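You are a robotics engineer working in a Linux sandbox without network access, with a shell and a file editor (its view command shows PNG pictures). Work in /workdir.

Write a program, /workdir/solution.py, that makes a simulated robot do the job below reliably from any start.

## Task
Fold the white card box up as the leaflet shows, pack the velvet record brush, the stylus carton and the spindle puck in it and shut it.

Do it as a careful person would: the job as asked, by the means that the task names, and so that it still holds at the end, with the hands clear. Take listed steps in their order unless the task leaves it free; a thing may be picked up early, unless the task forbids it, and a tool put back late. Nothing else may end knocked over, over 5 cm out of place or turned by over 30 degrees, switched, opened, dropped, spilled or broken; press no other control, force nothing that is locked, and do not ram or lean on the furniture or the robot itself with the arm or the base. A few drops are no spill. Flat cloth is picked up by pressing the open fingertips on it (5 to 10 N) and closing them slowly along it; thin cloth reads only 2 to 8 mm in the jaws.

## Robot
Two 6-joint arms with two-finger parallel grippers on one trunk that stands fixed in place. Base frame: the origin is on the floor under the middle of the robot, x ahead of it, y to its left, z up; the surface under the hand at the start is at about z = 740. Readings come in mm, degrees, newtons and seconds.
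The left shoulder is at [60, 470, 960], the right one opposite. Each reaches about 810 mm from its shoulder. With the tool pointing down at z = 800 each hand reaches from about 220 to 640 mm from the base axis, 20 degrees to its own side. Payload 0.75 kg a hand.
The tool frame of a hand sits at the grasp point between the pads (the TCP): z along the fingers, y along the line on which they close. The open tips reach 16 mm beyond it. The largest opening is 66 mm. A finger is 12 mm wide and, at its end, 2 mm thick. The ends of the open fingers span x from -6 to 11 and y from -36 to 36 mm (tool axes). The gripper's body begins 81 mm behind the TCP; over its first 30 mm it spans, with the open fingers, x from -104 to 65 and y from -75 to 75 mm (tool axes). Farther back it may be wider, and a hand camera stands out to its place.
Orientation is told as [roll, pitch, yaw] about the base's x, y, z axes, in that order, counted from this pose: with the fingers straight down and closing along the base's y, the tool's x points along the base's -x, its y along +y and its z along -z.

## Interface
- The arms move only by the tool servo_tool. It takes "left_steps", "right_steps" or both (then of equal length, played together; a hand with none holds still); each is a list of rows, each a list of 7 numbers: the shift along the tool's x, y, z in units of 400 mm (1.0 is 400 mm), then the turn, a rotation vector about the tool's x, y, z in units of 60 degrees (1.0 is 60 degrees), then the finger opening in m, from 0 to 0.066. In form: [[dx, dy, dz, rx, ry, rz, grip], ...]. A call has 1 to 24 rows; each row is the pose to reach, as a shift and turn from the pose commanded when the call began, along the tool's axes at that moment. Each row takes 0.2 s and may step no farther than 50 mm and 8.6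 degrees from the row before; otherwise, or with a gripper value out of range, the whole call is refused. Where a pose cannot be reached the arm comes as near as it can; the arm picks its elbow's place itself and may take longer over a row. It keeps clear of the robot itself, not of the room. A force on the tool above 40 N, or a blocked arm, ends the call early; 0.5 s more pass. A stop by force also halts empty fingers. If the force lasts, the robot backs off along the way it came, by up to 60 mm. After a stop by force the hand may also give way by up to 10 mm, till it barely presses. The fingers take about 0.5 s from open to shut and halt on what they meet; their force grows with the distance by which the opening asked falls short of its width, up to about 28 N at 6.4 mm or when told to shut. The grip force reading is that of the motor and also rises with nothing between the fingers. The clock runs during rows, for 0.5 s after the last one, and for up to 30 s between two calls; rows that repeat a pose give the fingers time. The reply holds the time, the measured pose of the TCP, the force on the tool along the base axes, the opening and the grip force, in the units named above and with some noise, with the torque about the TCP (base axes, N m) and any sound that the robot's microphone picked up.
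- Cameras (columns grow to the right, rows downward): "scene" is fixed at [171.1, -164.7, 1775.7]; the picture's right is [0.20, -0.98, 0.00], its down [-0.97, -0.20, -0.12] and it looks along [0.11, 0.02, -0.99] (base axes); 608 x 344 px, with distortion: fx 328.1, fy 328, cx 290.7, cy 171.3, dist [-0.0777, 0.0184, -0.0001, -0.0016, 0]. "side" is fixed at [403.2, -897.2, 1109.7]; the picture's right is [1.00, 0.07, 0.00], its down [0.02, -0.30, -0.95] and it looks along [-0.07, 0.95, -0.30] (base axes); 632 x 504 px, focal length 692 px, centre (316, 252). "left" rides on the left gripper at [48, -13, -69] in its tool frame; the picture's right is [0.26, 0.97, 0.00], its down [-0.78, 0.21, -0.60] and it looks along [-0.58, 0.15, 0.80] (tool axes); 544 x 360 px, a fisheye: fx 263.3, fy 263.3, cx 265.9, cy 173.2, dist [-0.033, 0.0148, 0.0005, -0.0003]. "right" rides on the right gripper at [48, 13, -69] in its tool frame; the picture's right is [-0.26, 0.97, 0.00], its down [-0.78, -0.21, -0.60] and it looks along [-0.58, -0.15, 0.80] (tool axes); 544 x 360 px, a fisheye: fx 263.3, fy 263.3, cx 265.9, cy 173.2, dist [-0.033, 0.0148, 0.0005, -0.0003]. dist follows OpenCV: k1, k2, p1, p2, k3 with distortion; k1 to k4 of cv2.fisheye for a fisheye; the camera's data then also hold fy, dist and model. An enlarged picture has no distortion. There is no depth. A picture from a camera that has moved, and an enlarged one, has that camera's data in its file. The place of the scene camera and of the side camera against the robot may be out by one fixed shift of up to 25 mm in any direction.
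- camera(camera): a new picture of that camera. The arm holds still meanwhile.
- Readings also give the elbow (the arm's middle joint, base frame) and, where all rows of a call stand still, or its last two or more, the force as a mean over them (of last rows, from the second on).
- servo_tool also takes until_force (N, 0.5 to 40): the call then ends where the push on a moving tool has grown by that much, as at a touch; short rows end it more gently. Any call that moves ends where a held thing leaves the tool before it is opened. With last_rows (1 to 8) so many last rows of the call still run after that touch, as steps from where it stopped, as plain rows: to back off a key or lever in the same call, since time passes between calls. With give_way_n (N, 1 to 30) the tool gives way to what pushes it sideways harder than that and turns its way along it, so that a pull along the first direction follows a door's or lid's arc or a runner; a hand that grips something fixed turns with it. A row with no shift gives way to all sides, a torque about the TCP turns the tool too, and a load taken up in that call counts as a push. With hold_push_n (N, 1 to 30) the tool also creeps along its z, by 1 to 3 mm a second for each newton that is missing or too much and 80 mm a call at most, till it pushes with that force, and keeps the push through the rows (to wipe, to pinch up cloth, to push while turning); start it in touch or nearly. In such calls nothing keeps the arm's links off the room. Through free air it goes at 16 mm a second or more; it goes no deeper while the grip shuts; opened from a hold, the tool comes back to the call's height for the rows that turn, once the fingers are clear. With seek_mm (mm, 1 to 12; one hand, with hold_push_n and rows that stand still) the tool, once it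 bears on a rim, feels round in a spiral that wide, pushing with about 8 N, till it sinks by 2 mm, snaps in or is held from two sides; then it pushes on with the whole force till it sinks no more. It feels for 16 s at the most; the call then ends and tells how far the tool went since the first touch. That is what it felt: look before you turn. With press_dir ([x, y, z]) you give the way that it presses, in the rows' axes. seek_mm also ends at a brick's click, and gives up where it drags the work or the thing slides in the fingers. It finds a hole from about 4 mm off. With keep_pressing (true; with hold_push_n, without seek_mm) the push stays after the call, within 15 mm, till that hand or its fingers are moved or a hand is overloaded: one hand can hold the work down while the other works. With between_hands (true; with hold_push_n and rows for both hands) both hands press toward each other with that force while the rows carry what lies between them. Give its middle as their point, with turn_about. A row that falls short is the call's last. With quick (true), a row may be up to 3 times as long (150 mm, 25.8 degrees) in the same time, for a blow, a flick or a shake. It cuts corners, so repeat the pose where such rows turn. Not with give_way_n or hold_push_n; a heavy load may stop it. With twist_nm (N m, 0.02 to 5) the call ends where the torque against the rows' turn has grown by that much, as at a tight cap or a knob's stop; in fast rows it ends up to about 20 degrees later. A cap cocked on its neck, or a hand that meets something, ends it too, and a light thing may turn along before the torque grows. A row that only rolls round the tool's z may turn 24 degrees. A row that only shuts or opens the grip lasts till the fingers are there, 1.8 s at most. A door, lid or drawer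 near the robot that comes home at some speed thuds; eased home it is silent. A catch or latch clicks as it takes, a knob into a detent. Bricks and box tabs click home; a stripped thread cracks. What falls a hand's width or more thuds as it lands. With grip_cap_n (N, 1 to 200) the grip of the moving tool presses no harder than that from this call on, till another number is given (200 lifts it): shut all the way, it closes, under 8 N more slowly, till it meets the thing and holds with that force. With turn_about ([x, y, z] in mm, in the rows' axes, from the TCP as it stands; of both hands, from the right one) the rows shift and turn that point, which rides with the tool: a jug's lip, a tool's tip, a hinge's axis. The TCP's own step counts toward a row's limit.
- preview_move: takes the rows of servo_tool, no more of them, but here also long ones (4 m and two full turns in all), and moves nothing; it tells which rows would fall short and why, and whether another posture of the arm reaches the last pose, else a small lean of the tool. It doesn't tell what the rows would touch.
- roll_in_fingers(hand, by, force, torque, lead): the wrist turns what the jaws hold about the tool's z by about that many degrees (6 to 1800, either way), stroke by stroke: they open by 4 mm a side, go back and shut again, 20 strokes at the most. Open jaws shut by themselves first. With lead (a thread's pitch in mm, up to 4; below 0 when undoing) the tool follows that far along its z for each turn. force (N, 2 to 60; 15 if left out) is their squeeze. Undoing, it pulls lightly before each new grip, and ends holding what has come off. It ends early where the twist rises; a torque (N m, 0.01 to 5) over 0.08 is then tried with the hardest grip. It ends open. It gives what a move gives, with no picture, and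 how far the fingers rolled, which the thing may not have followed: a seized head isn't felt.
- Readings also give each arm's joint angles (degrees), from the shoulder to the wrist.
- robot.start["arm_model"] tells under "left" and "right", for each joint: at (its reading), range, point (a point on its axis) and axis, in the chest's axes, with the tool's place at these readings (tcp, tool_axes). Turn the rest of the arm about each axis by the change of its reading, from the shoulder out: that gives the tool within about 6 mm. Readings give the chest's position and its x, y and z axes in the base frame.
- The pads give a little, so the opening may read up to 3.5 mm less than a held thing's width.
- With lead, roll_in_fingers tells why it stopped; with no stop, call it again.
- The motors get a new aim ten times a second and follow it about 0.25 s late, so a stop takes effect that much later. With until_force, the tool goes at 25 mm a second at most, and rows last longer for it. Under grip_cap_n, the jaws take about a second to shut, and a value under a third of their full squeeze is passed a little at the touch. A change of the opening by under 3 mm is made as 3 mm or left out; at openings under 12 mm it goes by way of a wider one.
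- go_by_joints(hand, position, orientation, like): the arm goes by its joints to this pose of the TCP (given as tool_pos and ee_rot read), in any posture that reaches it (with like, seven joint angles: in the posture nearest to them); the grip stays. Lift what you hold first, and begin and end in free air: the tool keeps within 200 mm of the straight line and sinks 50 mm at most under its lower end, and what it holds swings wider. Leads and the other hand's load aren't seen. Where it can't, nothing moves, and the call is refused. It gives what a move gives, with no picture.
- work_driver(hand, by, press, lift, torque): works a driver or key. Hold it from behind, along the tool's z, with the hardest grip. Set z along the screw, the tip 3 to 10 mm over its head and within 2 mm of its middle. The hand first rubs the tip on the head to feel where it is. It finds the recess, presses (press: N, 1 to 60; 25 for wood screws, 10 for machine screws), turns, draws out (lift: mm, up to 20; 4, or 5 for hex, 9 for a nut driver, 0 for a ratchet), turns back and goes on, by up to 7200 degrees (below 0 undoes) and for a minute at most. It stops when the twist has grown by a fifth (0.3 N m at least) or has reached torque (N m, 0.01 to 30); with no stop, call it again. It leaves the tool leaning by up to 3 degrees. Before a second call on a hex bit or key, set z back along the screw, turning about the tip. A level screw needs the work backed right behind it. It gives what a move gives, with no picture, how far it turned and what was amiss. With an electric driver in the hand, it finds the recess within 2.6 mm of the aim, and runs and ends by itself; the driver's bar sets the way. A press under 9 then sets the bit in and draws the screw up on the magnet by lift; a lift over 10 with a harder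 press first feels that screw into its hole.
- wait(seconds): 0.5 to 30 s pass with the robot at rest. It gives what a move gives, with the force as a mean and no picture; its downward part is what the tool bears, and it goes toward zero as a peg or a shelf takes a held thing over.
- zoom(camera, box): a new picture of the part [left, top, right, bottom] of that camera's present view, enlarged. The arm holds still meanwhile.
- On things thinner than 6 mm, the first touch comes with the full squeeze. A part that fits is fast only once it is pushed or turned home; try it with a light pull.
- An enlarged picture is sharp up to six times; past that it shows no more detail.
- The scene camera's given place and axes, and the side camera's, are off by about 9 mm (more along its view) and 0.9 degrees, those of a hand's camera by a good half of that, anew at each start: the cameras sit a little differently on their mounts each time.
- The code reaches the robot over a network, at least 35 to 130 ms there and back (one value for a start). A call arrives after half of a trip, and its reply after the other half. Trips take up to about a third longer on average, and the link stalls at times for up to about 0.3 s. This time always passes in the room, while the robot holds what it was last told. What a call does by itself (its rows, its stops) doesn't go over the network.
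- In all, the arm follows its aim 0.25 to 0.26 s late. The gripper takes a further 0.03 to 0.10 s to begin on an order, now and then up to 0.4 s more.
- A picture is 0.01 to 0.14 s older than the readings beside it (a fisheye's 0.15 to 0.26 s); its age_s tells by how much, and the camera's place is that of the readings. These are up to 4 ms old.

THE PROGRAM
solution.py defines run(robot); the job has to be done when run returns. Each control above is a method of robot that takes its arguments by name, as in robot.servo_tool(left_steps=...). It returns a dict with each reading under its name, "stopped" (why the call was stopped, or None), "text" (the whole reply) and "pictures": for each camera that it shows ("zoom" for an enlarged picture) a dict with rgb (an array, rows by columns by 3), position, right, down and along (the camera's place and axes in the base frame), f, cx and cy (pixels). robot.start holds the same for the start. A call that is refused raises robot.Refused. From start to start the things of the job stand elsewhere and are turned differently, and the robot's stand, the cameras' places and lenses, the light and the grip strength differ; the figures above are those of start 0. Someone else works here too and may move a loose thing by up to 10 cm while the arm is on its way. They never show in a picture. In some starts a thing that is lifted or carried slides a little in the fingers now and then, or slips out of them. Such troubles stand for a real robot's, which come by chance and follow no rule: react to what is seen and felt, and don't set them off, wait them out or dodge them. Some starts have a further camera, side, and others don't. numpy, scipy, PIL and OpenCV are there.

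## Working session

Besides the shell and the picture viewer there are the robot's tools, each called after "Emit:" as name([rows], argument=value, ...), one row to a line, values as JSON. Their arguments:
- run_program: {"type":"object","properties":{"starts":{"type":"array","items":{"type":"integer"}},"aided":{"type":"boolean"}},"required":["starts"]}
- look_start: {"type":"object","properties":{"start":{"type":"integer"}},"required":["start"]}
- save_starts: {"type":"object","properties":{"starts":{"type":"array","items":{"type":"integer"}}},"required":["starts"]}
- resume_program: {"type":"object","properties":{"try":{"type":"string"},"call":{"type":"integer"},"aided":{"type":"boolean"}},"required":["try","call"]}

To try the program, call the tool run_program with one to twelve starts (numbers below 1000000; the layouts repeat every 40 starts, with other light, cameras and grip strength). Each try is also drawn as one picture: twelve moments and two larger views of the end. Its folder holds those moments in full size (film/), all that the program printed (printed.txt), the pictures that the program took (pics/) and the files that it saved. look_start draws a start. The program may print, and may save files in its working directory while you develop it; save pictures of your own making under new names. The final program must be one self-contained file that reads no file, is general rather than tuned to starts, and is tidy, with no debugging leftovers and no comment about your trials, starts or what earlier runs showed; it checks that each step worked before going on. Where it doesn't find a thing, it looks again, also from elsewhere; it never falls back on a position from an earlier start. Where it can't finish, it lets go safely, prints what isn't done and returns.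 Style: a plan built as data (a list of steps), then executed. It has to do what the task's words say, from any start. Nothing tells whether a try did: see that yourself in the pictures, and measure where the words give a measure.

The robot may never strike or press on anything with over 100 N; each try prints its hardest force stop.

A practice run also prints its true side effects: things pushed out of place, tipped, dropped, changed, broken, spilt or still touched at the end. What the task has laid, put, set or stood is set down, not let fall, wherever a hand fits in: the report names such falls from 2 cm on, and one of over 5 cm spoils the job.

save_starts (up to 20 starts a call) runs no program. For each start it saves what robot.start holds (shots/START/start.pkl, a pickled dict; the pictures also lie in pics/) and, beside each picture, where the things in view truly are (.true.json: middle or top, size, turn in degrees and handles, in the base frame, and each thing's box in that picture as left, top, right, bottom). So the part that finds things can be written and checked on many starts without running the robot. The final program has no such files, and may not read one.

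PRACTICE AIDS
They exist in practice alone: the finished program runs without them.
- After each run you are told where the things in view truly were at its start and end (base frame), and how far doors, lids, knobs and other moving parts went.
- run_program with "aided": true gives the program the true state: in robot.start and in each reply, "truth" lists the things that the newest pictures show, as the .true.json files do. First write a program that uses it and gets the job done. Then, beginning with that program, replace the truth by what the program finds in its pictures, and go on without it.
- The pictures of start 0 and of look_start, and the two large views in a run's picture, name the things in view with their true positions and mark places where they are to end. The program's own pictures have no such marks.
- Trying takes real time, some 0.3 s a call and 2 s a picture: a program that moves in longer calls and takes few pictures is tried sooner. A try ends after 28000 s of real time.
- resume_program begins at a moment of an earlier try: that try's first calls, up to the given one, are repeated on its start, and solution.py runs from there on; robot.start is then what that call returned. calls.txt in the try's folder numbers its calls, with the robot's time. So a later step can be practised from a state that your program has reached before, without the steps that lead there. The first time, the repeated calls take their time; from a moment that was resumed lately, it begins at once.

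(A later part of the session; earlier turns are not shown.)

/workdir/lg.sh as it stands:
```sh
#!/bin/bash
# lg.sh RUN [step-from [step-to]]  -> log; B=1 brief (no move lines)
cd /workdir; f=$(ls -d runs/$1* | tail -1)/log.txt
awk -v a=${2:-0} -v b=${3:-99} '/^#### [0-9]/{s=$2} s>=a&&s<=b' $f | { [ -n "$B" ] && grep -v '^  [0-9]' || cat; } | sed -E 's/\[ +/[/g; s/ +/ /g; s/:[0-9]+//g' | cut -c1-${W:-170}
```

Emit:
run_program(starts=[10,16,18,19,49,52,41,44], aided=true)

```text
start 10: the program ran to its end; ended at 1476 s after 674 calls; force stops 0; side effects: none; picture: runs/086_start10/film.png
truly, at the start (base frame, mm): white card box middle [359.0, -11.0, 741.0], turned 42.0 degrees; velvet record brush middle [295.0, -237.0, 750.0], turned 29.0 degrees; white card box inside top [358.0, -9.0, 743.0], turned 42.0 degrees; stylus carton middle [544.0, -277.0, 749.0], turned 14.0 degrees; spindle puck middle [389.0, -318.0, 748.0], turned -33.0 degrees; white card box back wall middle [287.0, 70.0, 741.0], turned to -0.0 degrees (shut 90.0, open 0.0); white card box right back ear middle [372.0, 145.0, 741.0], turned to 0.0 degrees (shut 90.0, open 0.0); white card box right side middle [444.0, 65.0, 741.0], turned to -0.0 degrees (shut 90.0, open 0.0); white card box lid middle [218.0, 147.0, 741.0], turned to -0.0 degrees (shut 90.0, open 0.0); white card box left back ear middle [203.0, -5.0, 741.0], turned to 0.0 degrees (shut 90.0, open 0.0); white card box left side middle [275.0, -86.0, 741.0], turned to 0.0 degrees (shut 90.0, open 0.0); white card box front wall middle [431.0, -91.0, 741.0], turned to -0.0 degrees (shut 90.0, open 0.0); white card box right lid wing middle [293.0, 218.0, 741.0], turned to 0.0 degrees (shut 90.0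, open 0.0); white card box right front ear middle [515.0, -16.0, 741.0], turned to -0.0 degrees (shut 90.0, open 0.0); white card box wall top middle [451.0, -114.0, 741.0], turned to -0.0 degrees (shut 90.0, open 0.0); white card box left lid wing middle [140.0, 82.0, 741.0], turned to 0.0 degrees (shut 90.0, open 0.0)
truly, at the end (base frame, mm): white card box middle [397.0, -15.0, 741.0], turned -3.0 degrees; velvet record brush middle [381.0, -2.0, 753.0], turned 177.0 degrees; white card box inside top [397.0, -14.0, 743.0], turned -3.0 degrees; stylus carton middle [363.0, -47.0, 752.0], turned -93.0 degrees; spindle puck middle [418.0, -57.0, 751.0], turned -126.0 degrees; white card box wall top middle [393.0, -94.0, 795.0], turned to 87.0 degrees (shut 90.0, open 0.0); white card box front wall middle [392.0, -97.0, 768.0], turned to 89.5 degrees (shut 90.0, open 0.0); white card box left front ear middle [336.0, -91.0, 768.0], turned to 89.6 degrees (shut 90.0, open 0.0); white card box inner wall middle [393.0, -90.0, 769.0], turned to 92.2 degrees (shut 90.0, open 0.0); white card box lid flap middle [393.0, -86.0, 773.0], turned to 87.4 degrees (shut 90.0, open 0.0); white card box right front ear middle [450.0, -97.0, 768.0], turned to 89.6 degrees (shut 90.0, open 0.0); white card box left back ear middle [344.0, 66.0, 768.0], turned to 89.5 degrees (shut 90.0, open 0.0); white card box back wall middle [402.0, 67.0, 768.0], turned to 87.6 degrees (shut 90.0, open 0.0)
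truly, parts that move: white card box back wall turns from 90 (shut) to 0 (open) degrees: -0 at the start, -0.1 to 90.5 on the way, 87.6 at the end; white card box right back ear turns from 90 (shut) to 0 (open) degrees: 0 at the start, -69.8 to 167.9 on the way, 91 at the end; white card box right side turns from 90 (shut) to 0 (open) degrees: -0 at the start, -0 to 157.7 on the way, 90 at the end; white card box lid turns from 90 (shut) to 0 (open) degrees: -0 at the start, -0.2 to 92.3 on the way, 92.3 at the end; white card box left back ear turns from 90 (shut) to 0 (open) degrees: 0 at the start, -65.4 to 167.6 on the way, 89.5 at the end; white card box left side turns from 90 (shut) to 0 (open) degrees: 0 at the start, 0 to 156.3 on the way, 90.1 at the end; white card box front wall turns from 90 (shut) to 0 (open) degrees: -0 at the start, -0.1 to 90.9 on the way, 89.5 at the end; white card box right lid wing turns from 90 (shut) to 0 (open) degrees: 0 at the start, 0 to 158.7 on the way, 94.4 at the end

start 16: the program ran to its end; ended at 1611 s after 701 calls; force stops 0; side effects: none; picture: runs/086_start16/film.png
truly, at the start (base frame, mm): white card box middle [343.0, 198.0, 741.0], turned 35.0 degrees; velvet record brush middle [474.0, -53.0, 750.0], turned -70.0 degrees; white card box inside top [342.0, 200.0, 743.0], turned 35.0 degrees; stylus carton middle [531.0, -200.0, 749.0], turned 46.0 degrees; spindle puck middle [236.0, -46.0, 748.0], turned 121.0 degrees; white card box left front ear middle [311.0, 46.0, 741.0], turned to -0.0 degrees (shut 90.0, open 0.0); white card box inner wall middle [438.0, 61.0, 741.0], turned to -0.0 degrees (shut 90.0, open 0.0); white card box wall top middle [421.0, 85.0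, 741.0], turned to -0.0 degrees (shut 90.0, open 0.0); white card box left side middle [250.0, 134.0, 741.0], turned to -0.0 degrees (shut 90.0, open 0.0); white card box front wall middle [404.0, 109.0, 741.0], turned to -0.0 degrees (shut 90.0, open 0.0); white card box back wall middle [281.0, 287.0, 741.0], turned to -0.0 degrees (shut 90.0, open 0.0); white card box left back ear middle [189.0, 223.0, 741.0], turned to 0.0 degrees (shut 90.0, open 0.0); white card box right side middle [436.0, 263.0, 741.0], turned to -0.0 degrees (shut 90.0, open 0.0); white card box right front ear middle [497.0, 174.0, 741.0], turned to -0.0 degrees (shut 90.0, open 0.0); white card box right back ear middle [375.0, 351.0, 741.0], turned to 0.0 degrees (shut 90.0, open 0.0); white card box lid middle [223.0, 372.0, 741.0], turned to -0.0 degrees (shut 90.0, open 0.0)
truly, at the end (base frame, mm): white card box middle [403.0, 4.0, 741.0], turned 2.0 degrees; velvet record brush middle [384.0, 18.0, 753.0], turned 2.0 degrees; white card box inside top [403.0, 5.0, 743.0], turned 2.0 degrees; stylus carton middle [372.0, -33.0, 752.0], turned 92.0 degrees; spindle puck middle [431.0, -38.0, 751.0], turned 33.0 degrees; patching spool middle [346.0, -690.0, 767.0], turned -90.0 degrees; notions tin middle [476.0, -670.0, 757.0], turned -90.0 degrees; white card box wall top middle [406.0, -75.0, 795.0], turned to 85.2 degrees (shut 90.0, open 0.0); white card box back wall middle [400.0, 86.0, 768.0], turned to 87.6 degrees (shut 90.0, open 0.0); white card box left back ear middle [343.0, 80.0, 768.0], turned to 89.5 degrees (shut 90.0, open 0.0); white card box left front ear middle [349.0, -77.0, 768.0], turned to 89.6 degrees (shut 90.0, open 0.0); white card box front wall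 middle [406.0, -78.0, 768.0], turned to 89.5 degrees (shut 90.0, open 0.0); white card box inner wall middle [406.0, -71.0, 769.0], turned to 94.0 degrees (shut 90.0, open 0.0); white card box lid flap middle [405.0, -67.0, 773.0], turned to 87.4 degrees (shut 90.0, open 0.0); white card box right back ear middle [458.0, 84.0, 768.0], turned to 89.5 degrees (shut 90.0, open 0.0); white card box right front ear middle [463.0, -73.0, 768.0], turned to 89.6 degrees (shut 90.0, open 0.0)
truly, parts that move: white card box left front ear turns from 90 (shut) to 0 (open) degrees: -0 at the start, -68.1 to 159.5 on the way, 89.6 at the end; white card box inner wall turns from 90 (shut) to 0 (open) degrees: -0 at the start, -0 to 109.6 on the way, 94 at the end; white card box wall top turns from 90 (shut) to 0 (open) degrees: -0 at the start, -0.1 to 97.3 on the way, 85.2 at the end; white card box left side turns from 90 (shut) to 0 (open) degrees: -0 at the start, -0 to 157.7 on the way, 90.1 at the end; white card box front wall turns from 90 (shut) to 0 (open) degrees: -0 at the start, -0.1 to 90.5 on the way, 89.5 at the end; white card box back wall turns from 90 (shut) to 0 (open) degrees: -0 at the start, -0.1 to 90.5 on the way, 87.6 at the end; white card box left back ear turns from 90 (shut) to 0 (open) degrees: 0 at the start, -68 to 167.3 on the way, 89.5 at the end; white card box right side turns from 90 (shut) to 0 (open) degrees: -0 at the start, -0 to 158.5 on the way, 90.1 at the end

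start 18: the program ran to its end; ended at 1529 s after 676 calls; force stops 0; side effects: none; picture: runs/086_start18/film.png
truly, at the start (base frame, mm): white card box middle [325.0, 135.0, 741.0], turned 30.0 degrees; velvet record brush middle [458.0, -178.0, 750.0], turned -114.0 degrees; white card box inside top [324.0, 136.0, 743.0], turned 30.0 degrees; stylus carton middle [475.0, -79.0, 749.0], turned -38.0 degrees; spindle puck middle [260.0, -153.0, 748.0], turned -174.0 degrees; white card box right side middle [423.0, 191.0, 741.0], turned to -0.0 degrees (shut 90.0, open 0.0); white card box right back ear middle [369.0, 284.0, 741.0], turned to 0.0 degrees (shut 90.0, open 0.0); white card box back wall middle [271.0, 229.0, 741.0], turned to -0.0 degrees (shut 90.0, open 0.0); white card box right front ear middle [476.0, 98.0, 741.0], turned to -0.0 degrees (shut 90.0, open 0.0); white card box front wall middle [378.0, 41.0, 741.0], turned to -0.0 degrees (shut 90.0, open 0.0); white card box wall top middle [393.0, 15.0, 741.0], turned to -0.0 degrees (shut 90.0, open 0.0); white card box left side middle [226.0, 79.0, 741.0], turned to -0.0 degrees (shut 90.0, open 0.0); white card box right lid wing middle [307.0, 372.0, 741.0], turned to 0.0 degrees (shut 90.0, open 0.0); box leaflet middle [651.0, 180.0, 873.0], turned -90.0 degrees; white card box lid middle [220.0, 318.0, 741.0], turned to -0.0 degrees (shut 90.0, open 0.0); white card box left back ear middle [173.0, 172.0, 741.0], turned to 0.0 degrees (shut 90.0, open 0.0)
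truly, at the end (base frame, mm): white card box middle [409.0, -1.0, 741.0], turned -1.0 degrees; velvet record brush middle [401.0, 13.0, 753.0], turned 179.0 degrees; white card box inside top [410.0, 1.0, 743.0], turned -1.0 degrees; stylus carton middle [378.0, -39.0, 752.0], turned 89.0 degrees; spindle puck middle [437.0, -38.0, 751.0], turned 96.0 degrees; white card box wall top middle [408.0, -79.0, 795.0], turned to 82.0 degrees (shut 90.0, open 0.0); white card box left back ear middle [353.0, 78.0, 768.0], turned to 89.5 degrees (shut 90.0, open 0.0); white card box back wall middle [411.0, 82.0, 768.0], turned to 87.5 degrees (shut 90.0, open 0.0); white card box left front ear middle [351.0, -79.0, 768.0], turned to 89.6 degrees (shut 90.0, open 0.0); patching spool middle [296.0, -790.0, 767.0], turned -90.0 degrees; white card box front wall middle [408.0, -83.0, 768.0], turned to 89.5 degrees (shut 90.0, open 0.0); notions tin middle [426.0, -770.0, 757.0], turned -90.0 degrees; box leaflet middle [651.0, 180.0, 873.0], turned -90.0 degrees; white card box inner wall middle [409.0, -76.0, 769.0], turned to 97.2 degrees (shut 90.0, open 0.0); white card box lid flap middle [409.0, -71.0, 775.0], turned to 88.3 degrees (shut 90.0, open 0.0); white card box right back ear middle [468.0, 77.0, 768.0], turned to 89.5 degrees (shut 90.0, open 0.0)
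truly, parts that move: white card box right side turns from 90 (shut) to 0 (open) degrees: -0 at the start, -0 to 157.8 on the way, 90 at the end; white card box right back ear turns from 90 (shut) to 0 (open) degrees: 0 at the start, -68.9 to 167.3 on the way, 89.5 at the end; white card box back wall turns from 90 (shut) to 0 (open) degrees: -0 at the start, -0.1 to 90.5 on the way, 87.5 at the end; white card box right front ear turns from 90 (shut) to 0 (open) degrees: -0 at the start, -69 to 158.9 on the way, 89.6 at the end; white card box front wall turns from 90 (shut) to 0 (open) degrees: -0 at the start, -0.1 to 90.5 on the way, 89.5 at the end; white card box wall top turns from 90 (shut) to 0 (open) degrees: -0 at the start, -0.1 to 97.9 on the way, 82 at the end; white card box left side turns from 90 (shut) to 0 (open) degrees: -0 at the start, -0 to 158.4 on the way, 90 at the end; white card box right lid wing turns from 90 (shut) to 0 (open) degrees: 0 at the start, 0 to 152.9 on the way, 90.7 at the end

start 19: the program ran to its end; ended at 1621 s after 733 calls; force stops 1, the hardest at 40 N; side effects: none; picture: runs/086_start19/film.png
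truly, at the start (base frame, mm): white card box middle [303.0, 38.0, 741.0], turned -5.0 degrees; velvet record brush middle [336.0, -278.0, 750.0], turned 55.0 degrees; white card box inside top [303.0, 39.0, 743.0], turned -5.0 degrees; stylus carton middle [619.0, -214.0, 749.0], turned -76.0 degrees; spindle puck middle [436.0, -215.0, 748.0], turned -76.0 degrees; white card box right side middle [416.0, 28.0, 741.0], turned to -0.0 degrees (shut 90.0, open 0.0); white card box front wall middle [294.0, -70.0, 741.0], turned to -0.0 degrees (shut 90.0, open 0.0); white card box right front ear middle [407.0, -79.0, 741.0], turned to -0.0 degrees (shut 90.0, open 0.0); white card box wall top middle [292.0, -100.0, 741.0], turned to -0.0 degrees (shut 90.0, open 0.0); white card box inner wall middle [289.0, -129.0, 741.0], turned to -0.0 degrees (shut 90.0, open 0.0); white card box back wall middle [312.0, 146.0, 741.0], turned to -0.0 degrees (shut 90.0, open 0.0); white card box right back ear middle [425.0, 135.0, 741.0], turned to 0.0 degrees (shut 90.0, open 0.0); white card box left side middle [190.0, 47.0, 741.0], turned to -0.0 degrees (shut 90.0, open 0.0); white card box left front ear middle [182.0, -60.0, 741.0], turned to -0.0 degrees (shut 90.0, open 0.0); white card box left back ear middle [199.0, 154.0, 741.0], turned to 0.0 degrees (shut 90.0, open 0.0); white card box lid middle [321.0, 248.0, 741.0], turned to 0.0 degrees (shut 90.0, open 0.0)
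truly, at the end (base frame, mm): white card box middle [398.0, 14.0, 741.0], turned 0.0 degrees; velvet record brush middle [378.0, 27.0, 753.0], turned 0.0 degrees; white card box inside top [398.0, 15.0, 743.0], turned 0.0 degrees; stylus carton middle [367.0, -26.0, 752.0], turned 90.0 degrees; spindle puck middle [427.0, -23.0, 751.0], turned -169.0 degrees; white card box wall top middle [398.0, -65.0, 795.0], turned to 80.6 degrees (shut 90.0, open 0.0); white card box left back ear middle [341.0, 92.0, 768.0], turned to 89.5 degrees (shut 90.0, open 0.0); white card box back wall middle [398.0, 96.0, 768.0], turned to 87.6 degrees (shut 90.0, open 0.0); white card box left front ear middle [341.0, -65.0, 768.0], turned to 89.6 degrees (shut 90.0, open 0.0); white card box front wall middle [398.0, -68.0, 768.0], turned to 89.5 degrees (shut 90.0, open 0.0); white card box inner wall middle [398.0, -61.0, 769.0], turned to 98.5 degrees (shut 90.0, open 0.0); white card box lid flap middle [398.0, -57.0, 773.0], turned to 87.4 degrees (shut 90.0, open 0.0); white card box right back ear middle [455.0, 92.0, 768.0], turned to 89.5 degrees (shut 90.0, open 0.0); white card box right front ear middle [455.0, -65.0, 768.0], turned to 89.6 degrees (shut 90.0, open 0.0)
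truly, parts that move: white card box right side turns from 90 (shut) to 0 (open) degrees: -0 at the start, -0 to 158.3 on the way, 90 at the end; white card box front wall turns from 90 (shut) to 0 (open) degrees: -0 at the start, -0.1 to 90.5 on the way, 89.5 at the end; white card box right front ear turns from 90 (shut) to 0 (open) degrees: -0 at the start, -71.6 to 158.3 on the way, 89.6 at the end; white card box wall top turns from 90 (shut) to 0 (open) degrees: -0 at the start, -0.1 to 97.7 on the way, 80.6 at the end; white card box inner wall turns from 90 (shut) to 0 (open) degrees: -0 at the start, -0 to 109.9 on the way, 98.5 at the end; white card box back wall turns from 90 (shut) to 0 (open) degrees: -0 at the start, -0.1 to 90.5 on the way, 87.6 at the end; white card box right back ear turns from 90 (shut) to 0 (open) degrees: 0 at the start, -71.6 to 167.9 on the way, 89.5 at the end; white card box left side turns from 90 (shut) to 0 (open) degrees: -0 at the start, -0 to 162.1 on the way, 90.3 at the end

start 49: the program ran to its end; ended at 438 s after 176 calls; force stops 0; side effects: none; picture: runs/086_start49/film.png
truly, at the start (base frame, mm): white card box middle [270.0, 11.0, 741.0], turned -1.0 degrees; velvet record brush middle [241.0, -269.0, 750.0], turned 113.0 degrees; white card box inside top [270.0, 13.0, 743.0], turned -1.0 degrees; stylus carton middle [418.0, -182.0, 749.0], turned -77.0 degrees; spindle puck middle [356.0, -360.0, 748.0], turned -156.0 degrees; white card box right side middle [383.0, 10.0, 741.0], turned to -0.0 degrees (shut 90.0, open 0.0); white card box right back ear middle [384.0, 117.0, 741.0], turned to 0.0 degrees (shut 90.0, open 0.0); white card box right front ear middle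 [381.0, -98.0, 741.0], turned to -0.0 degrees (shut 90.0, open 0.0); white card box back wall middle [271.0, 120.0, 741.0], turned to -0.0 degrees (shut 90.0, open 0.0); white card box front wall middle [268.0, -97.0, 741.0], turned to -0.0 degrees (shut 90.0, open 0.0); white card box wall top middle [268.0, -127.0, 741.0], turned to -0.0 degrees (shut 90.0, open 0.0); white card box inner wall middle [267.0, -156.0, 741.0], turned to -0.0 degrees (shut 90.0, open 0.0); white card box left side middle [156.0, 13.0, 741.0], turned to -0.0 degrees (shut 90.0, open 0.0); white card box right lid wing middle [375.0, 225.0, 741.0], turned to 0.0 degrees (shut 90.0, open 0.0); white card box lid middle [272.0, 223.0, 741.0], turned to 0.0 degrees (shut 90.0, open 0.0); white card box left back ear middle [158.0, 120.0, 741.0], turned to 0.0 degrees (shut 90.0, open 0.0)
truly, at the end (base frame, mm): white card box middle [270.0, 11.0, 741.0], turned -1.0 degrees; velvet record brush middle [241.0, -269.0, 750.0], turned 113.0 degrees; white card box inside top [270.0, 13.0, 743.0], turned -1.0 degrees; stylus carton middle [418.0, -182.0, 749.0], turned -77.0 degrees; spindle puck middle [356.0, -360.0, 748.0], turned -156.0 degrees; white card box left front ear middle [155.0, -95.0, 741.0], turned to -0.0 degrees (shut 90.0, open 0.0); white card box left side middle [156.0, 13.0, 741.0], turned to -0.0 degrees (shut 90.0, open 0.0); white card box front wall middle [268.0, -97.0, 741.0], turned to -0.0 degrees (shut 90.0, open 0.0); white card box wall top middle [268.0, -127.0, 741.0], turned to -0.0 degrees (shut 90.0, open 0.0); white card box inner wall middle [267.0, -156.0, 741.0], turned to -0.0 degrees (shut 90.0, open 0.0); white card box left back ear middle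 [158.0, 120.0, 741.0], turned to 0.0 degrees (shut 90.0, open 0.0); white card box back wall middle [271.0, 120.0, 741.0], turned to -0.0 degrees (shut 90.0, open 0.0); white card box lid flap middle [274.0, 321.0, 741.0], turned to 0.0 degrees (shut 90.0, open 0.0); white card box right front ear middle [381.0, -98.0, 741.0], turned to -0.0 degrees (shut 90.0, open 0.0); white card box right side middle [383.0, 10.0, 741.0], turned to -0.0 degrees (shut 90.0, open 0.0); white card box right lid wing middle [375.0, 225.0, 741.0], turned to 0.0 degrees (shut 90.0, open 0.0)
truly, parts that move: white card box right side turns from 90 (shut) to 0 (open) degrees: -0 at the start, -0 to -0 on the way, -0 at the end; white card box right back ear turns from 90 (shut) to 0 (open) degrees: 0 at the start, 0 to 0 on the way, 0 at the end; white card box right front ear turns from 90 (shut) to 0 (open) degrees: -0 at the start, -0 to -0 on the way, -0 at the end; white card box back wall turns from 90 (shut) to 0 (open) degrees: -0 at the start, -0 to -0 on the way, -0 at the end; white card box front wall turns from 90 (shut) to 0 (open) degrees: -0 at the start, -0 to -0 on the way, -0 at the end; white card box wall top turns from 90 (shut) to 0 (open) degrees: -0 at the start, -0 to -0 on the way, -0 at the end; white card box inner wall turns from 90 (shut) to 0 (open) degrees: -0 at the start, -0 to -0 on the way, -0 at the end; white card box left side turns from 90 (shut) to 0 (open) degrees: -0 at the start, -0 to -0 on the way, -0 at the end

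start 52: the program ran to its end; ended at 1244 s after 476 calls; force stops 2, the hardest at 40 N; side effects: care box is still touched; care box inner is still touched; picture: runs/086_start52/film.png
truly, at the start (base frame, mm): white card box middle [309.0, 153.0, 741.0], turned -18.0 degrees; velvet record brush middle [485.0, 9.0, 750.0], turned 16.0 degrees; white card box inside top [310.0, 154.0, 743.0], turned -18.0 degrees; stylus carton middle [310.0, -146.0, 749.0], turned -72.0 degrees; spindle puck middle [459.0, -60.0, 748.0], turned 5.0 degrees; patching spool middle [346.0, -690.0, 767.0], turned -90.0 degrees; notions tin middle [476.0, -670.0, 757.0], turned -90.0 degrees; white card box back wall middle [342.0, 256.0, 741.0], turned to -0.0 degrees (shut 90.0, open 0.0); white card box right back ear middle [450.0, 221.0, 741.0], turned to 0.0 degrees (shut 90.0, open 0.0); white card box right side middle [417.0, 118.0, 741.0], turned to -0.0 degrees (shut 90.0, open 0.0); white card box lid middle [374.0, 354.0, 741.0], turned to 0.0 degrees (shut 90.0, open 0.0); white card box left back ear middle [234.0, 290.0, 741.0], turned to 0.0 degrees (shut 90.0, open 0.0); white card box right lid wing middle [472.0, 326.0, 741.0], turned to 0.0 degrees (shut 90.0, open 0.0); white card box left side middle [201.0, 187.0, 741.0], turned to -0.0 degrees (shut 90.0, open 0.0); white card box front wall middle [276.0, 50.0, 741.0], turned to -0.0 degrees (shut 90.0, open 0.0); white card box right front ear middle [384.0, 16.0, 741.0], turned to -0.0 degrees (shut 90.0, open 0.0)
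truly, at the end (base frame, mm): white card box middle [394.0, -11.0, 741.0], turned -3.0 degrees; velvet record brush middle [531.0, -321.0, 750.0], turned -1.0 degrees; white card box inside top [394.0, -9.0, 743.0], turned -3.0 degrees; stylus carton middle [276.0, -272.0, 749.0], turned 0.0 degrees; spindle puck middle [550.0, -230.0, 748.0], turned 5.0 degrees; white card box wall top middle [390.0, -89.0, 798.0], turned to 25.2 degrees (shut 90.0, open 0.0); white card box inner wall middle [392.0, -62.0, 805.0], turned to 53.8 degrees (shut 90.0, open 0.0); white card box front wall middle [390.0, -92.0, 768.0], turned to 91.4 degrees (shut 90.0, open 0.0); white card box back wall middle [399.0, 97.0, 742.0], turned to 0.0 degrees (shut 90.0, open 0.0); white card box right back ear middle [456.0, 64.0, 770.0], turned to 91.9 degrees (shut 90.0, open 0.0); white card box left back ear middle [334.0, 69.0, 773.0], turned to 92.3 degrees (shut 90.0, open 0.0); white card box right front ear middle [452.0, -80.0, 770.0], turned to 114.3 degrees (shut 90.0, open 0.0); white card box left front ear middle [327.0, -83.0, 773.0], turned to 95.2 degrees (shut 90.0, open 0.0); white card box right side middle [482.0, -15.0, 768.0], turned to 86.2 degrees (shut 90.0, open 0.0); white card box left side middle [302.0, -7.0, 768.0], turned to 78.5 degrees (shut 90.0, open 0.0); white card box lid middle [403.0, 200.0, 742.0], turned to -0.0 degrees (shut 90.0, open 0.0)
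truly, parts that move: white card box back wall turns from 90 (shut) to 0 (open) degrees: -0 at the start, -0.1 to 0.2 on the way, 0 at the end; white card box right back ear turns from 90 (shut) to 0 (open) degrees: 0 at the start, -70 to 166.6 on the way, 91.9 at the end; white card box right side turns from 90 (shut) to 0 (open) degrees: -0 at the start, -0 to 157.8 on the way, 86.2 at the end; white card box lid turns from 90 (shut) to 0 (open) degrees: 0 at the start, -0.1 to 0.1 on the way, -0 at the end; white card box left back ear turns from 90 (shut) to 0 (open) degrees: 0 at the start, -78.9 to 167.4 on the way, 92.3 at the end; white card box right lid wing turns from 90 (shut) to 0 (open) degrees: 0 at the start, 0 to 0.1 on the way, 0.1 at the end; white card box left side turns from 90 (shut) to 0 (open) degrees: -0 at the start, -0 to 162.2 on the way, 78.5 at the end; white card box front wall turns from 90 (shut) to 0 (open) degrees: -0 at the start, -0.1 to 91.6 on the way, 91.4 at the end

start 41: the program ran to its end; ended at 1529 s after 682 calls; force stops 0; side effects: none; picture: runs/086_start41/film.png
truly, at the start (base frame, mm): white card box middle [450.0, 249.0, 741.0], turned 34.0 degrees; velvet record brush middle [427.0, -64.0, 750.0], turned -132.0 degrees; white card box inside top [449.0, 251.0, 743.0], turned 34.0 degrees; stylus carton middle [568.0, -51.0, 749.0], turned -41.0 degrees; spindle puck middle [405.0, -223.0, 748.0], turned -91.0 degrees; white card box left side middle [356.0, 187.0, 741.0], turned to -0.0 degrees (shut 90.0, open 0.0); white card box left back ear middle [297.0, 276.0, 741.0], turned to 0.0 degrees (shut 90.0, open 0.0); white card box back wall middle [390.0, 339.0, 741.0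], turned to -0.0 degrees (shut 90.0, open 0.0); white card box left front ear middle [416.0, 97.0, 741.0], turned to -0.0 degrees (shut 90.0, open 0.0); white card box front wall middle [510.0, 159.0, 741.0], turned to -0.0 degrees (shut 90.0, open 0.0); white card box wall top middle [527.0, 134.0, 741.0], turned to -0.0 degrees (shut 90.0, open 0.0); white card box right side middle [545.0, 312.0, 741.0], turned to -0.0 degrees (shut 90.0, open 0.0); white card box left lid wing middle [246.0, 371.0, 741.0], turned to 0.0 degrees (shut 90.0, open 0.0); white card box right back ear middle [485.0, 401.0, 741.0], turned to 0.0 degrees (shut 90.0, open 0.0); white card box inner wall middle [543.0, 110.0, 741.0], turned to -0.0 degrees (shut 90.0, open 0.0); white card box lid middle [333.0, 425.0, 741.0], turned to 0.0 degrees (shut 90.0, open 0.0)
truly, at the end (base frame, mm): white card box middle [401.0, -2.0, 741.0], turned 1.0 degrees; velvet record brush middle [390.0, 12.0, 753.0], turned 2.0 degrees; white card box inside top [401.0, 0.0, 743.0], turned 1.0 degrees; stylus carton middle [370.0, -39.0, 752.0], turned -88.0 degrees; spindle puck middle [430.0, -40.0, 751.0], turned 179.0 degrees; patching spool middle [396.0, -690.0, 767.0], turned -90.0 degrees; notions tin middle [526.0, -670.0, 757.0], turned -90.0 degrees; white card box wall top middle [403.0, -81.0, 795.0], turned to 83.4 degrees (shut 90.0, open 0.0); white card box left front ear middle [346.0, -82.0, 768.0], turned to 89.6 degrees (shut 90.0, open 0.0); white card box front wall middle [403.0, -84.0, 768.0], turned to 89.5 degrees (shut 90.0, open 0.0); white card box back wall middle [399.0, 81.0, 768.0], turned to 87.6 degrees (shut 90.0, open 0.0); white card box left back ear middle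 [342.0, 75.0, 768.0], turned to 89.5 degrees (shut 90.0, open 0.0); white card box inner wall middle [403.0, -77.0, 769.0], turned to 95.8 degrees (shut 90.0, open 0.0); white card box lid flap middle [402.0, -72.0, 773.0], turned to 87.4 degrees (shut 90.0, open 0.0); white card box right back ear middle [456.0, 78.0, 768.0], turned to 89.5 degrees (shut 90.0, open 0.0); white card box right front ear middle [460.0, -79.0, 768.0], turned to 89.6 degrees (shut 90.0, open 0.0)
truly, parts that move: white card box left side turns from 90 (shut) to 0 (open) degrees: -0 at the start, -0 to 157.3 on the way, 90.1 at the end; white card box left back ear turns from 90 (shut) to 0 (open) degrees: 0 at the start, -68.4 to 167.4 on the way, 89.5 at the end; white card box back wall turns from 90 (shut) to 0 (open) degrees: -0 at the start, -0.2 to 90.9 on the way, 87.6 at the end; white card box left front ear turns from 90 (shut) to 0 (open) degrees: -0 at the start, -68.5 to 159.1 on the way, 89.6 at the end; white card box front wall turns from 90 (shut) to 0 (open) degrees: -0 at the start, -0.1 to 90.5 on the way, 89.5 at the end; white card box wall top turns from 90 (shut) to 0 (open) degrees: -0 at the start, -0.1 to 97.3 on the way, 83.4 at the end; white card box right side turns from 90 (shut) to 0 (open) degrees: -0 at the start, -0 to 156.1 on the way, 90 at the end; white card box left lid wing turns from 90 (shut) to 0 (open) degrees: 0 at the start, 0 to 155.5 on the way, 91.8 at the end

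start 44: the program ran to its end; ended at 1592 s after 701 calls; force stops 0; side effects: none; picture: runs/086_start44/film.png
truly, at the start (base frame, mm): white card box middle [373.0, 35.0, 741.0], turned -31.0 degrees; velvet record brush middle [300.0, -325.0, 750.0], turned -33.0 degrees; white card box inside top [373.0, 36.0, 743.0], turned -31.0 degrees; stylus carton middle [567.0, -198.0, 749.0], turned -81.0 degrees; spindle puck middle [348.0, -243.0, 748.0], turned -25.0 degrees; white card box front wall middle [317.0, -58.0, 741.0], turned to -0.0 degrees (shut 90.0, open 0.0); white card box left front ear middle [220.0, 0.0, 741.0], turned to -0.0 degrees (shut 90.0, open 0.0); white card box wall top middle [302.0, -84.0, 741.0], turned to -0.0 degrees (shut 90.0, open 0.0); white card box left side middle [275.0, 93.0, 741.0], turned to -0.0 degrees (shut 90.0, open 0.0); white card box inner wall middle [287.0, -109.0, 741.0], turned to -0.0 degrees (shut 90.0, open 0.0); white card box right front ear middle [414.0, -116.0, 741.0], turned to -0.0 degrees (shut 90.0, open 0.0); white card box right side middle [470.0, -23.0, 741.0], turned to -0.0 degrees (shut 90.0, open 0.0); white card box left back ear middle [331.0, 185.0, 741.0], turned to 0.0 degrees (shut 90.0, open 0.0); white card box back wall middle [428.0, 128.0, 741.0], turned to -0.0 degrees (shut 90.0, open 0.0); white card box right back ear middle [525.0, 69.0, 741.0], turned to 0.0 degrees (shut 90.0, open 0.0); white card box lid middle [481.0, 216.0, 741.0], turned to 0.0 degrees (shut 90.0, open 0.0)
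truly, at the end (base frame, mm): white card box middle [409.0, 4.0, 741.0], turned 0.0 degrees; velvet record brush middle [401.0, 19.0, 753.0], turned 0.0 degrees; white card box inside top [409.0, 6.0, 743.0], turned 0.0 degrees; stylus carton middle [376.0, -29.0, 752.0], turned -90.0 degrees; spindle puck middle [436.0, -34.0, 751.0], turned -116.0 degrees; white card box wall top middle [408.0, -74.0, 795.0], turned to 81.4 degrees (shut 90.0, open 0.0); white card box left back ear middle [352.0, 83.0, 768.0], turned to 89.5 degrees (shut 90.0, open 0.0); white card box back wall middle [409.0, 87.0, 768.0], turned to 87.6 degrees (shut 90.0, open 0.0); white card box left front ear middle [351.0, -74.0, 768.0], turned to 89.6 degrees (shut 90.0, open 0.0); white card box front wall middle [408.0, -78.0, 768.0], turned to 89.5 degrees (shut 90.0, open 0.0); white card box inner wall middle [408.0, -70.0, 769.0], turned to 97.7 degrees (shut 90.0, open 0.0); white card box lid flap middle [408.0, -66.0, 773.0], turned to 87.4 degrees (shut 90.0, open 0.0); white card box right back ear middle [466.0, 82.0, 768.0], turned to 89.5 degrees (shut 90.0, open 0.0); white card box right front ear middle [465.0, -75.0, 768.0], turned to 89.6 degrees (shut 90.0, open 0.0)
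truly, parts that move: white card box front wall turns from 90 (shut) to 0 (open) degrees: -0 at the start, -0.1 to 90.5 on the way, 89.5 at the end; white card box left front ear turns from 90 (shut) to 0 (open) degrees: -0 at the start, -69.8 to 156.8 on the way, 89.6 at the end; white card box wall top turns from 90 (shut) to 0 (open) degrees: -0 at the start, -0.1 to 97.8 on the way, 81.4 at the end; white card box left side turns from 90 (shut) to 0 (open) degrees: -0 at the start, -0 to 158.2 on the way, 90 at the end; white card box inner wall turns from 90 (shut) to 0 (open) degrees: -0 at the start, -0 to 109.8 on the way, 97.7 at the end; white card box right front ear turns from 90 (shut) to 0 (open) degrees: -0 at the start, -78.9 to 157.3 on the way, 89.6 at the end; white card box right side turns from 90 (shut) to 0 (open) degrees: -0 at the start, -0 to 161.7 on the way, 90 at the end; white card box left back ear turns from 90 (shut) to 0 (open) degrees: 0 at the start, -69.8 to 167.8 on the way, 89.5 at the end
```

```bash
cd /workdir && cp -r src bak/src_086 && python3 dev/sm.py 086 | cut -c1-1500
```

```text
===== runs/086_start10
3@45 unseen:pucks g:brush,0,0,0 | 4@59 slide 8>8 59>27 88>44 136>70 slip 158>92 | 5@137 slide 38>14 slip 30>29 slip 90>48 137>71 154>91 | 6@222 slide 96>48 161>89 | 7@261 95>47 161>89 | 8@284 93>46 168>93 | 9@307 96>47 168>93 | 10@330 28/7>8/0 30/12>9/0 {A stroke on the inner wall broke off: the right hand does not reach [ 408. -134.  744.]} {A stroke on the inner wall broke off: the right hand does not reach [ 410. -132.  744.]} | 11@375 90>45 click 90>90 | 12@410 40>16 80>39 159>95 | 13@447 slide 44>18 81>39 156>94 | 14@501 42>17 80>39 108>54 | 15@536 40>14 [LIDest8] 90/63>44/36 | 16@563 g:brush,0,0,0 unseen:brushr unseen:brushr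 | 17@584 g:carton,0,0,0 | 18@603 g:puck,0,0,0 | 19@622 slip 90/60>83/60 90/66>90/66 90/87>88/87 92>92 [BWest91] [LIDest87] DONE BW=88 LID=92 FL=87 RW=94 LW=93 RS=90 LS=90 (397, -15, 741, -3, 0)
===== runs/086_start16
3@49 g:brush,0,0,0 g:puck,180,0,-16 | 4@76 slide 35>12 63>29 slip 69>41 137>82 slip slip 158>93 | 5@163 slide 37>13 68>33 99>50 137>43 140>83 145>87 149>93 | 6@262 g:carton,0,0,0 slide -25>-25 [RFEest-34] -29>-29 92>46 161>89 | 7@314 94>46 160>88 | 8@337 93>46 168>93 | 9@360 92>45 167>93 | 10@383 27/7>7/0 34/8>12/0 | 11@408 90>45 click 90>90 | 12@443 39>16 80>39 157>94 | 13@480 42>17 82>39 154>92 | 14@517 43>17 81>39 108>54 | 15@551 slide 39>13 [BWest4] [LIDest9] 90/63>44/35 | 16@595 g:brush,0,0,0 | 17@613 g:carton,0,0,0 | 18@630 g:puck,0,0,0 | 19@648 90/60>90/60 90/69>90/69 90/90>87/90 92>92 [LIDest88] DONE BW=88 LID=92 FL=87 RW=93 LW=91 RS=90 LS=90 (403, 4, 741, 2, 0)
===== runs/086_start18
3@45 g:brush,0,0,0 {the fingers have missed the velvet record brush} g:brush,0,0,0 g:puck,0,0,8 g:carton,0,0,0 | 4@100 slide 37>14 68>32 97>49 138>41 140>84 slip 157>93 | 5@189 slide 38>14 69>33 100>49 137>71 144>88 158>95 | 6@276 slide -28>-28 [RFEest-34] 92>45 159>88 | 7@314 91>44 158>87 | 8@337 93>46 167>92 | 9@360 94>46 167>92 | 10@383 27/8>8/0 36/6>13/0 | 11@408 89>44 click 90>90 | 12@443 41>19 153>91 | 13@468 slide 43>17 79>38 156>93 | 14@521 44>18 84>41 110>55 | 15@554 40>14 90/63>44/35 [LIDest30] | 16@581 g:brush,0,0,-8 | 17@599 g:carton,0,0,0 | 18@618 g:puck,0,0,0 | 19@635 <652 weak 119/168> 90/60>90/60 69>69 88/91>87/91 DONE BW=88 LID=91 FL=88 RW=91 LW=92 RS=90 LS=90 (409, -1, 741, -1, 0)
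===== runs/086_start19
3@45 g:brush,0,0,0 g:carton,90,0,-16 g:puck,0,0,0 | 4@84 slide 36>14 67>31 94>46 137>70 !!stopped stopped in row 3 (left hand): the force on the tool passed its limit at 40 N (t {A stroke on the right side broke off: stopped in row 3 (left hand): the force on the tool passed its limit at } 112>70 slip 158>93 | 5@172 slide 36>14 66>32 95>47 137>70 slip 162>97 | 6@249 slide 90>44 158>87 | 7@289 92>45 [LFEest40] 158>87 | 8@312 93>46 168>93 | 9@335 92>45 169>93 | 10@358 26/8>7/0 35/6>12/-0 | 11@382 88>44 click 90>90 | 12@417 44>19 83>40 160>96 | 13@453 slide 44>18 79>38 156>94 | 14@506 43>17 80>39 112>56 | 15@541 39>14 [BWest4] [LIDest9] 90/64>44/36 | 16@568 g:brush,180,0,0 | 17@584 g:carton,0,0,0 {the fingers have missed the stylus carton} g:carton,0,0,0 unseen:cartonr unseen:cartonr g:carton,0,0,-16 <618 FAIL 20/39> {the box has been moved} g:carton,0,0,-16 g:carton,180,0,0 | 18@665 g:puck,0,0,0 | 19@683 <691 weak 177/238> 90/59>90/59 69>69 89/90>88/90 92>92 [LIDest88] DONE BW=88 LID=92 FL=87 RW=95 LW=93 RS=90 LS=90 (398, 14, 741, 0, 0)
===== runs/086_start41
3@46 g:puck,0,0,0 g:brush,0,0,0 g:carton,90,0,-24 | 4@88 slide slide 36>13 64>29 slip 92>48 136>70 151>91 | 5@177 slide 37>13 [LSest3] 50>22 76>35 102>52 138>44 141>84 154>92 | 6@272 slide 93>46 158>87 | 7@311 90>44 159>88 | 8@334 96>47 168>93 | 9@358 93>46 167>93 | 10@381 27/8>8/0 35/7>13/0 | 11@406 89>44 click 90>90 | 12@441 40>17 153>91 | 13@467 44>18 82>40 155>92 | 14@502 43>17 81>40 108>55 | 15@537 41>15 91/64>45/36 | 16@565 slide g:brush,0,0,0 | 17@594 g:carton,0,0,0 | 18@614 g:puck,0,0,0 | 19@632 90/60>89/60 90/68>90/68 89/89>87/89 92>92 [LIDest88] DONE BW=88 LID=92 FL=87 RW=91 LW=92 RS=90 LS=90 (401, -2, 741, 1, 0)
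===== runs/086_start44
3@45 g:puck,0,0,0 | 4@58 slide 36>12 66>30 96>48 137>71 145>89 slip 161>97 | 5@148 slide 37>14 66>30 95>47 137>70 147>89 158>95 | 6@235 slide 92>45 157>87 | 7@273 92>45 157>87 | 8@296 94>46 167>93 | 9@319 96>47 168>93 | 10@342 25/10>7/0 34/8>12/-0 | 11@366 90>44 click 90>90 | 12@405 40>16 81>39 158>95 | 13@441 slide 43>17 81>39 156>93 | 14@495 43>17 82>40 109>55 | 15@530 40>14 [BWest4] [LIDest9] 90/62>44/36 | 16@557 g:brush,0,0,-8 | 17@574 g:carton,0,0,0 | 18@592 g:puck,0,0,0 {the fingers have missed the spindle puck} g:puck,0,0,0 unseen:puckr unseen:puckr g:puck,0,0,0 <622 FAIL 13/67> {the box has been moved} g:puck,0,0,0 | 19@652 90/59>90/59 69>69 90/90>87/90 92>92 DONE BW=88 LID=92 FL=87 RW=94 LW=93 RS=90 LS=90 (409, 4, 741, 0, 0)
===== runs/086_start49
3@51 unseen:brushs unseen:pucks unseen:brushs unseen:pucks unseen:brushr unseen:brushr unseen:brushr unseen:brushr unseen:brushr unseen:brushr {the velvet record brush is not seen} unseen:brushs unseen:pucks unseen:brushs unseen:pucks unseen:brushr unseen:brushr unseen:brushr unseen:brushr unseen:brushr unseen:brushr {the velvet record brush is not seen} unseen:brushs unseen:pucks unseen:brushs unseen:pucks unseen:brushr unseen:brushr unseen:brushr unseen:brushr unseen:brushr unseen:brushr {the velvet record brush is not seen} unseen:brushs unseen:pucks unseen:brushs unseen:pucks unseen:brushr unseen:brushr unseen:brushr unseen:brushr unseen:brushr unseen:brushr {the velvet record brush is not seen} unseen:brushs unseen:pucks unseen:brushs unseen:pucks unseen:brushr unseen:brushr unseen:brushr unseen:brushr unseen:brushr unseen:brushr {the velvet record brush is not seen} unseen:brushs unseen:pucks unseen:brushs unseen:pucks unseen:brushr unseen:brushr unseen:brushr unseen:brushr unseen:brushr unseen:brushr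 {the velvet record brush is not seen} {#### FAILED 3}
===== runs/086_start52
3@43 g:carton,0,0,0 g:puck,0,0,0 g:brush,0,0,-24 | 4@85 slide 35>14 66>31 96>50 137>71 156>93 | 5@163 slide 37>14 68>31 96>47 137>70 148>89 slip 162>97 | 6@246 slide 93>46 160>88 | 7@285 93>46 [LFEest84] | 8@301 92>45 167>92 | 9@324 92>45 167>93 | 10@347 27/7>8/0 36/6>13/0 | 11@372 <388 FAIL 119/281> 88>41 [FWest0] {the box is not seen where it should be} <393 weak 402/538> [FWest49] [FWest49] <401 FAIL 126/214> [FWest49] {the box is not seen where it should be} <405 weak 407/541> [FWest47] [FWest46] <412 FAIL 136/223> [FWest46] {the box is not seen where it should be} <416 weak 412/544> [FWest47] [FWest46] <423 FAIL 133/221> 40>40 [FWest46] {the box is not seen where it should be} [FWest47] [FWest46] [FWest46] !!stopped stopped in row 10 (right hand): the force on the tool passed its limit at 40 N {stopped in row 10 (right hand): the force on the tool passed its limit at 40 N (the readings are from after th} 92>50 slide 47>47 !!stopped stopped in row 12 (right hand): the force on the tool passed its limit at 40 N {stopped in row 12 (right hand): the force on the tool passed its limit at 40 N (the readings are from after th} {#### FAILED 11}
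```

```bash
cd /workdir && B=1 W=200 ./lg.sh 086_start49 0 3 | head -60
```

```text
#### 0 find the blank, the table's edges and the leaflet call 0 t=0
* 6 do s ok 258/296 at [290.8 45.6 -0.5] d[20.8 34.6 0.5]
#### 1 calibrate the left hand call 6 t=14.3
* 9 do l ok 95/107 at [271.4 15.2 0.8] d[1.4 4.2 1.8]
* 13 do l ok 148/149 at [270.7 14.2 0.6] d[0.7 3.2 1.6]
* 16 do l ok 94/98 at [270. 15. 0.4] d[0. 4. 1.4]
* 21 do l ok 129/136 at [269. 14.9 0.4] d[-1. 3.9 1.4]
* 24 do l ok 102/106 at [268.5 14.1 0.1] d[-1.5 3.1 1.1]
* 27 do l ok 152/165 at [269.7 13.8 -0.1] d[-0.3 2.8 0.9]
#### 2 calibrate the right hand call 29 t=94.7
* 32 do r ok 101/124 at [268.8 13.4 -0.2] d[-1.2 2.4 0.8]
* 35 do r ok 183/185 at [266.3 12.2 -0.5] d[-3.7 1.2 0.5]
* 38 do r ok 111/127 at [266.6 12.3 -0.5] d[-3.4 1.3 0.5]
* 41 do r ok 193/204 at [267.2 12.7 -0.5] d[-2.8 1.7 0.5]
* 44 do r ok 91/99 at [267.8 13.2 -0.4] d[-2.2 2.2 0.6]
* 49 do r ok 85/86 at [268.5 13.6 -0.3] d[-1.5 2.6 0.7]
#### 3 make room for folding call 51 t=165.8
* 52 take_stock<do s ok 220/225 at [268.5 13.7 -0.3] d[-1.5 2.7 0.7]
+ 52 take_stock<do s brush not seen
+ 52 take_stock<do s carton (array([419.4, -179.5, -76. ]), np.float64(0.0), array([1.4, 2.5, 1. ]))
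+ 52 take_stock<do s puck not seen
* 53 take_stock<spot s ok 222/227 at [268.5 13.7 -0.3] d[-1.5 2.7 0.7]
+ 53 take_stock<spot s brush not seen
+ 53 take_stock<spot s carton (array([419.4, -179.4, -76. ]), np.float64(0.0), array([1.4, 2.6, 1. ]))
+ 53 take_stock<spot s puck not seen
+ 55 spot<do r brush not seen
+ 57 spot<do r brush not seen
+ 60 spot<do r brush not seen
+ 62 spot<do r brush not seen
+ 64 spot<do r brush not seen
+ 66 spot<do r brush not seen
While trying to make room for folding: the velvet record brush is not seen
* 71 look<look_again l+r ok 451/458 at [268.2 13.9 -0.4] d[-1.8 2.9 0.6]
* 74 take_stock<do s ok 223/228 at [268.2 13.9 -0.4] d[-1.8 2.9 0.6]
+ 74 take_stock<do s brush not seen
+ 74 take_stock<do s carton (array([419. , -179.3, -76.4]), np.float64(0.0), array([1. , 2.7, 0.6]))
+ 74 take_stock<do s puck not seen
* 75 take_stock<spot s ok 223/228 at [268.2 13.9 -0.4] d[-1.8 2.9 0.6]
+ 75 take_stock<spot s brush not seen
+ 75 take_stock<spot s carton (array([418.9, -179.2, -76.4]), np.float64(0.0), array([0.9, 2.8, 0.6]))
+ 75 take_stock<spot s puck not seen
+ 77 spot<do r brush not seen
+ 79 spot<do r brush not seen
+ 82 spot<do r brush not seen
+ 84 spot<do r brush not seen
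+ 86 spot<do r brush not seen
+ 88 spot<do r brush not seen
While trying to make room for folding: the velvet record brush is not seen
* 93 look<look_again l+r ok 453/458 at [268.2 13.8 -0.4] d[-1.8 2.8 0.6]
* 96 take_stock<do s ok 223/228 at [268.2 13.8 -0.4] d[-1.8 2.8 0.6]
+ 96 take_stock<do s brush not seen
+ 96 take_stock<do s carton (array([418.9, -179.3, -76.4]), np.float64(0.0), array([0.9, 2.7, 0.6]))
+ 96 take_stock<do s puck not seen
* 97 take_stock<spot s ok 223/228 at [268.2 13.8 -0.4] d[-1.8 2.8 0.6]
+ 97 take_stock<spot s brush not seen
+ 97 take_stock<spot s carton (array([418.9, -179.3, -76.4]), np.float64(0.0), array([0.9, 2.7, 0.6]))
+ 97 take_stock<spot s puck not seen
+ 99 spot<do r brush not seen
+ 101 spot<do r brush not seen
+ 104 spot<do r brush not seen
```

```bash
cd /workdir && ls runs/086_start49/pics | sed -n '14,30p' | tr '\n' ' '; cat dev/off.py | head -30; cat dev/t5.py | head -40
```

```text
018_left.png 022_left.json 022_left.png 031_left.json 031_left.png 035_left.json 035_left.png 039_left.json 039_left.png 046_right.json 046_right.png 050_right.json 050_right.png 054_right.json 054_right.png 058_right.json 058_right.png # offline helpers
import glob,pickle,json,time,sys
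for f in sorted(glob.glob('src/*.py')): exec(open(f).read())
np.set_printoptions(precision=2,suppress=True,linewidth=200)
def overlay(T,view,box=None,scale=2,win=3):
    box=box or T.box; r=Rims(view,box); o=cv2.resize(np.clip(view.rgb,0,255).astype(np.uint8)[:,:,::-1],None,fx=scale,fy=scale)
    off,found=view.nearest_edges(r.pixels,r.normals,win)
    for p,d,f in zip(r.pixels,off,found): cv2.circle(o,tuple(map(int,(p+.5)*scale)),1,(0,200,0) if f and abs(d)<1.3 else (0,0,255),-1)
    return o
def grid(I,cols,out='pics/a.png'):
    H=max(i.shape[0] for i in I); W=max(i.shape[1] for i in I); I=[cv2.copyMakeBorder(i,0,H-i.shape[0],0,W-i.shape[1],0) for i in I]
    while len(I)%cols: I.append(I[0]*0)
    cv2.imwrite(out,np.vstack([np.hstack(I[k:k+cols]) for k in range(0,len(I),cols)]))
def qof(r,h): return Arm(h,r).q
def loadpic(f):
    d=json.load(open(f+'.json')); d=d.get('camera',d) if isinstance(d.get('camera'),dict) else d
    d['rgb']=cv2.imread(f+'.png')[:,:,::-1].copy(); return d
def q_from_cam(h,pic):
    s=1 if h=='left' else -1
    M=Rotation.from_matrix(np.array([[s*.256,-.7756,-.577],[.9667,s*.2054,s*.153],[0,-.5968,.8024]])).as_matrix()
    R=np.array([pic[k] for k in('right','down','along')]).T@M.T; R=Rotation.from_matrix(R).as_matrix()
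    return inverse(h,np.array(pic['position'])-R@[47.8,-s*12.8,-69.2],R)
exec(open('dev/off.py').read()); sys.path.insert(0,'dev'); from lay import layout
I=[]
for s in range(20):
    S=pickle.load(open(f'shots/{s}/start.pkl','rb')); v=View('scene',S['pictures']['scene']); L=layout(s); b=L['white card box']
    T=Tracker(); T.expect('place',[*b['centre'][:2],b['yaw']],(1,1,.5))
    T.fit([v],(20,12,7,4,3,3)); T.aim_view(v); t=time.time(); room=Room(v,T.box); o=f'{s} near {room.near} right {room.right} '
    im=np.clip(room.chart.rgb[:,:,::-1],0,255).astype(np.uint8).copy(); im=(255*(im/255.)**.7).astype(np.uint8)
    im[abs(room.gap)<3.1]=(0,0,255); im[int((room.near-150)/3)]=(0,255,0); im[:,int((room.right+600)/3)]=(0,255,0)
    for it in make_items():
        p=it.find(v,(180,room.right),(720,250)); c=L[it.name]
        o+=f"{it.name[:4]} {None if p is None else np.r_[p[:2]-c['centre'][:2],wrap(p[2]-c['yaw'],180)].round()} "
        if p is not None: cv2.polylines(im,[((it.outline(p)[:,:2]-room.chart.low)/3)[:,::-1].astype(np.int32)],True,(255,0,0))
    print(o,round(time.time()-t,1),L.get('box leaflet',{}).get('tilt')); I.append(cv2.resize(im[::-1,::-1],None,fx=.92,fy=.92))
grid(I,5)
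```

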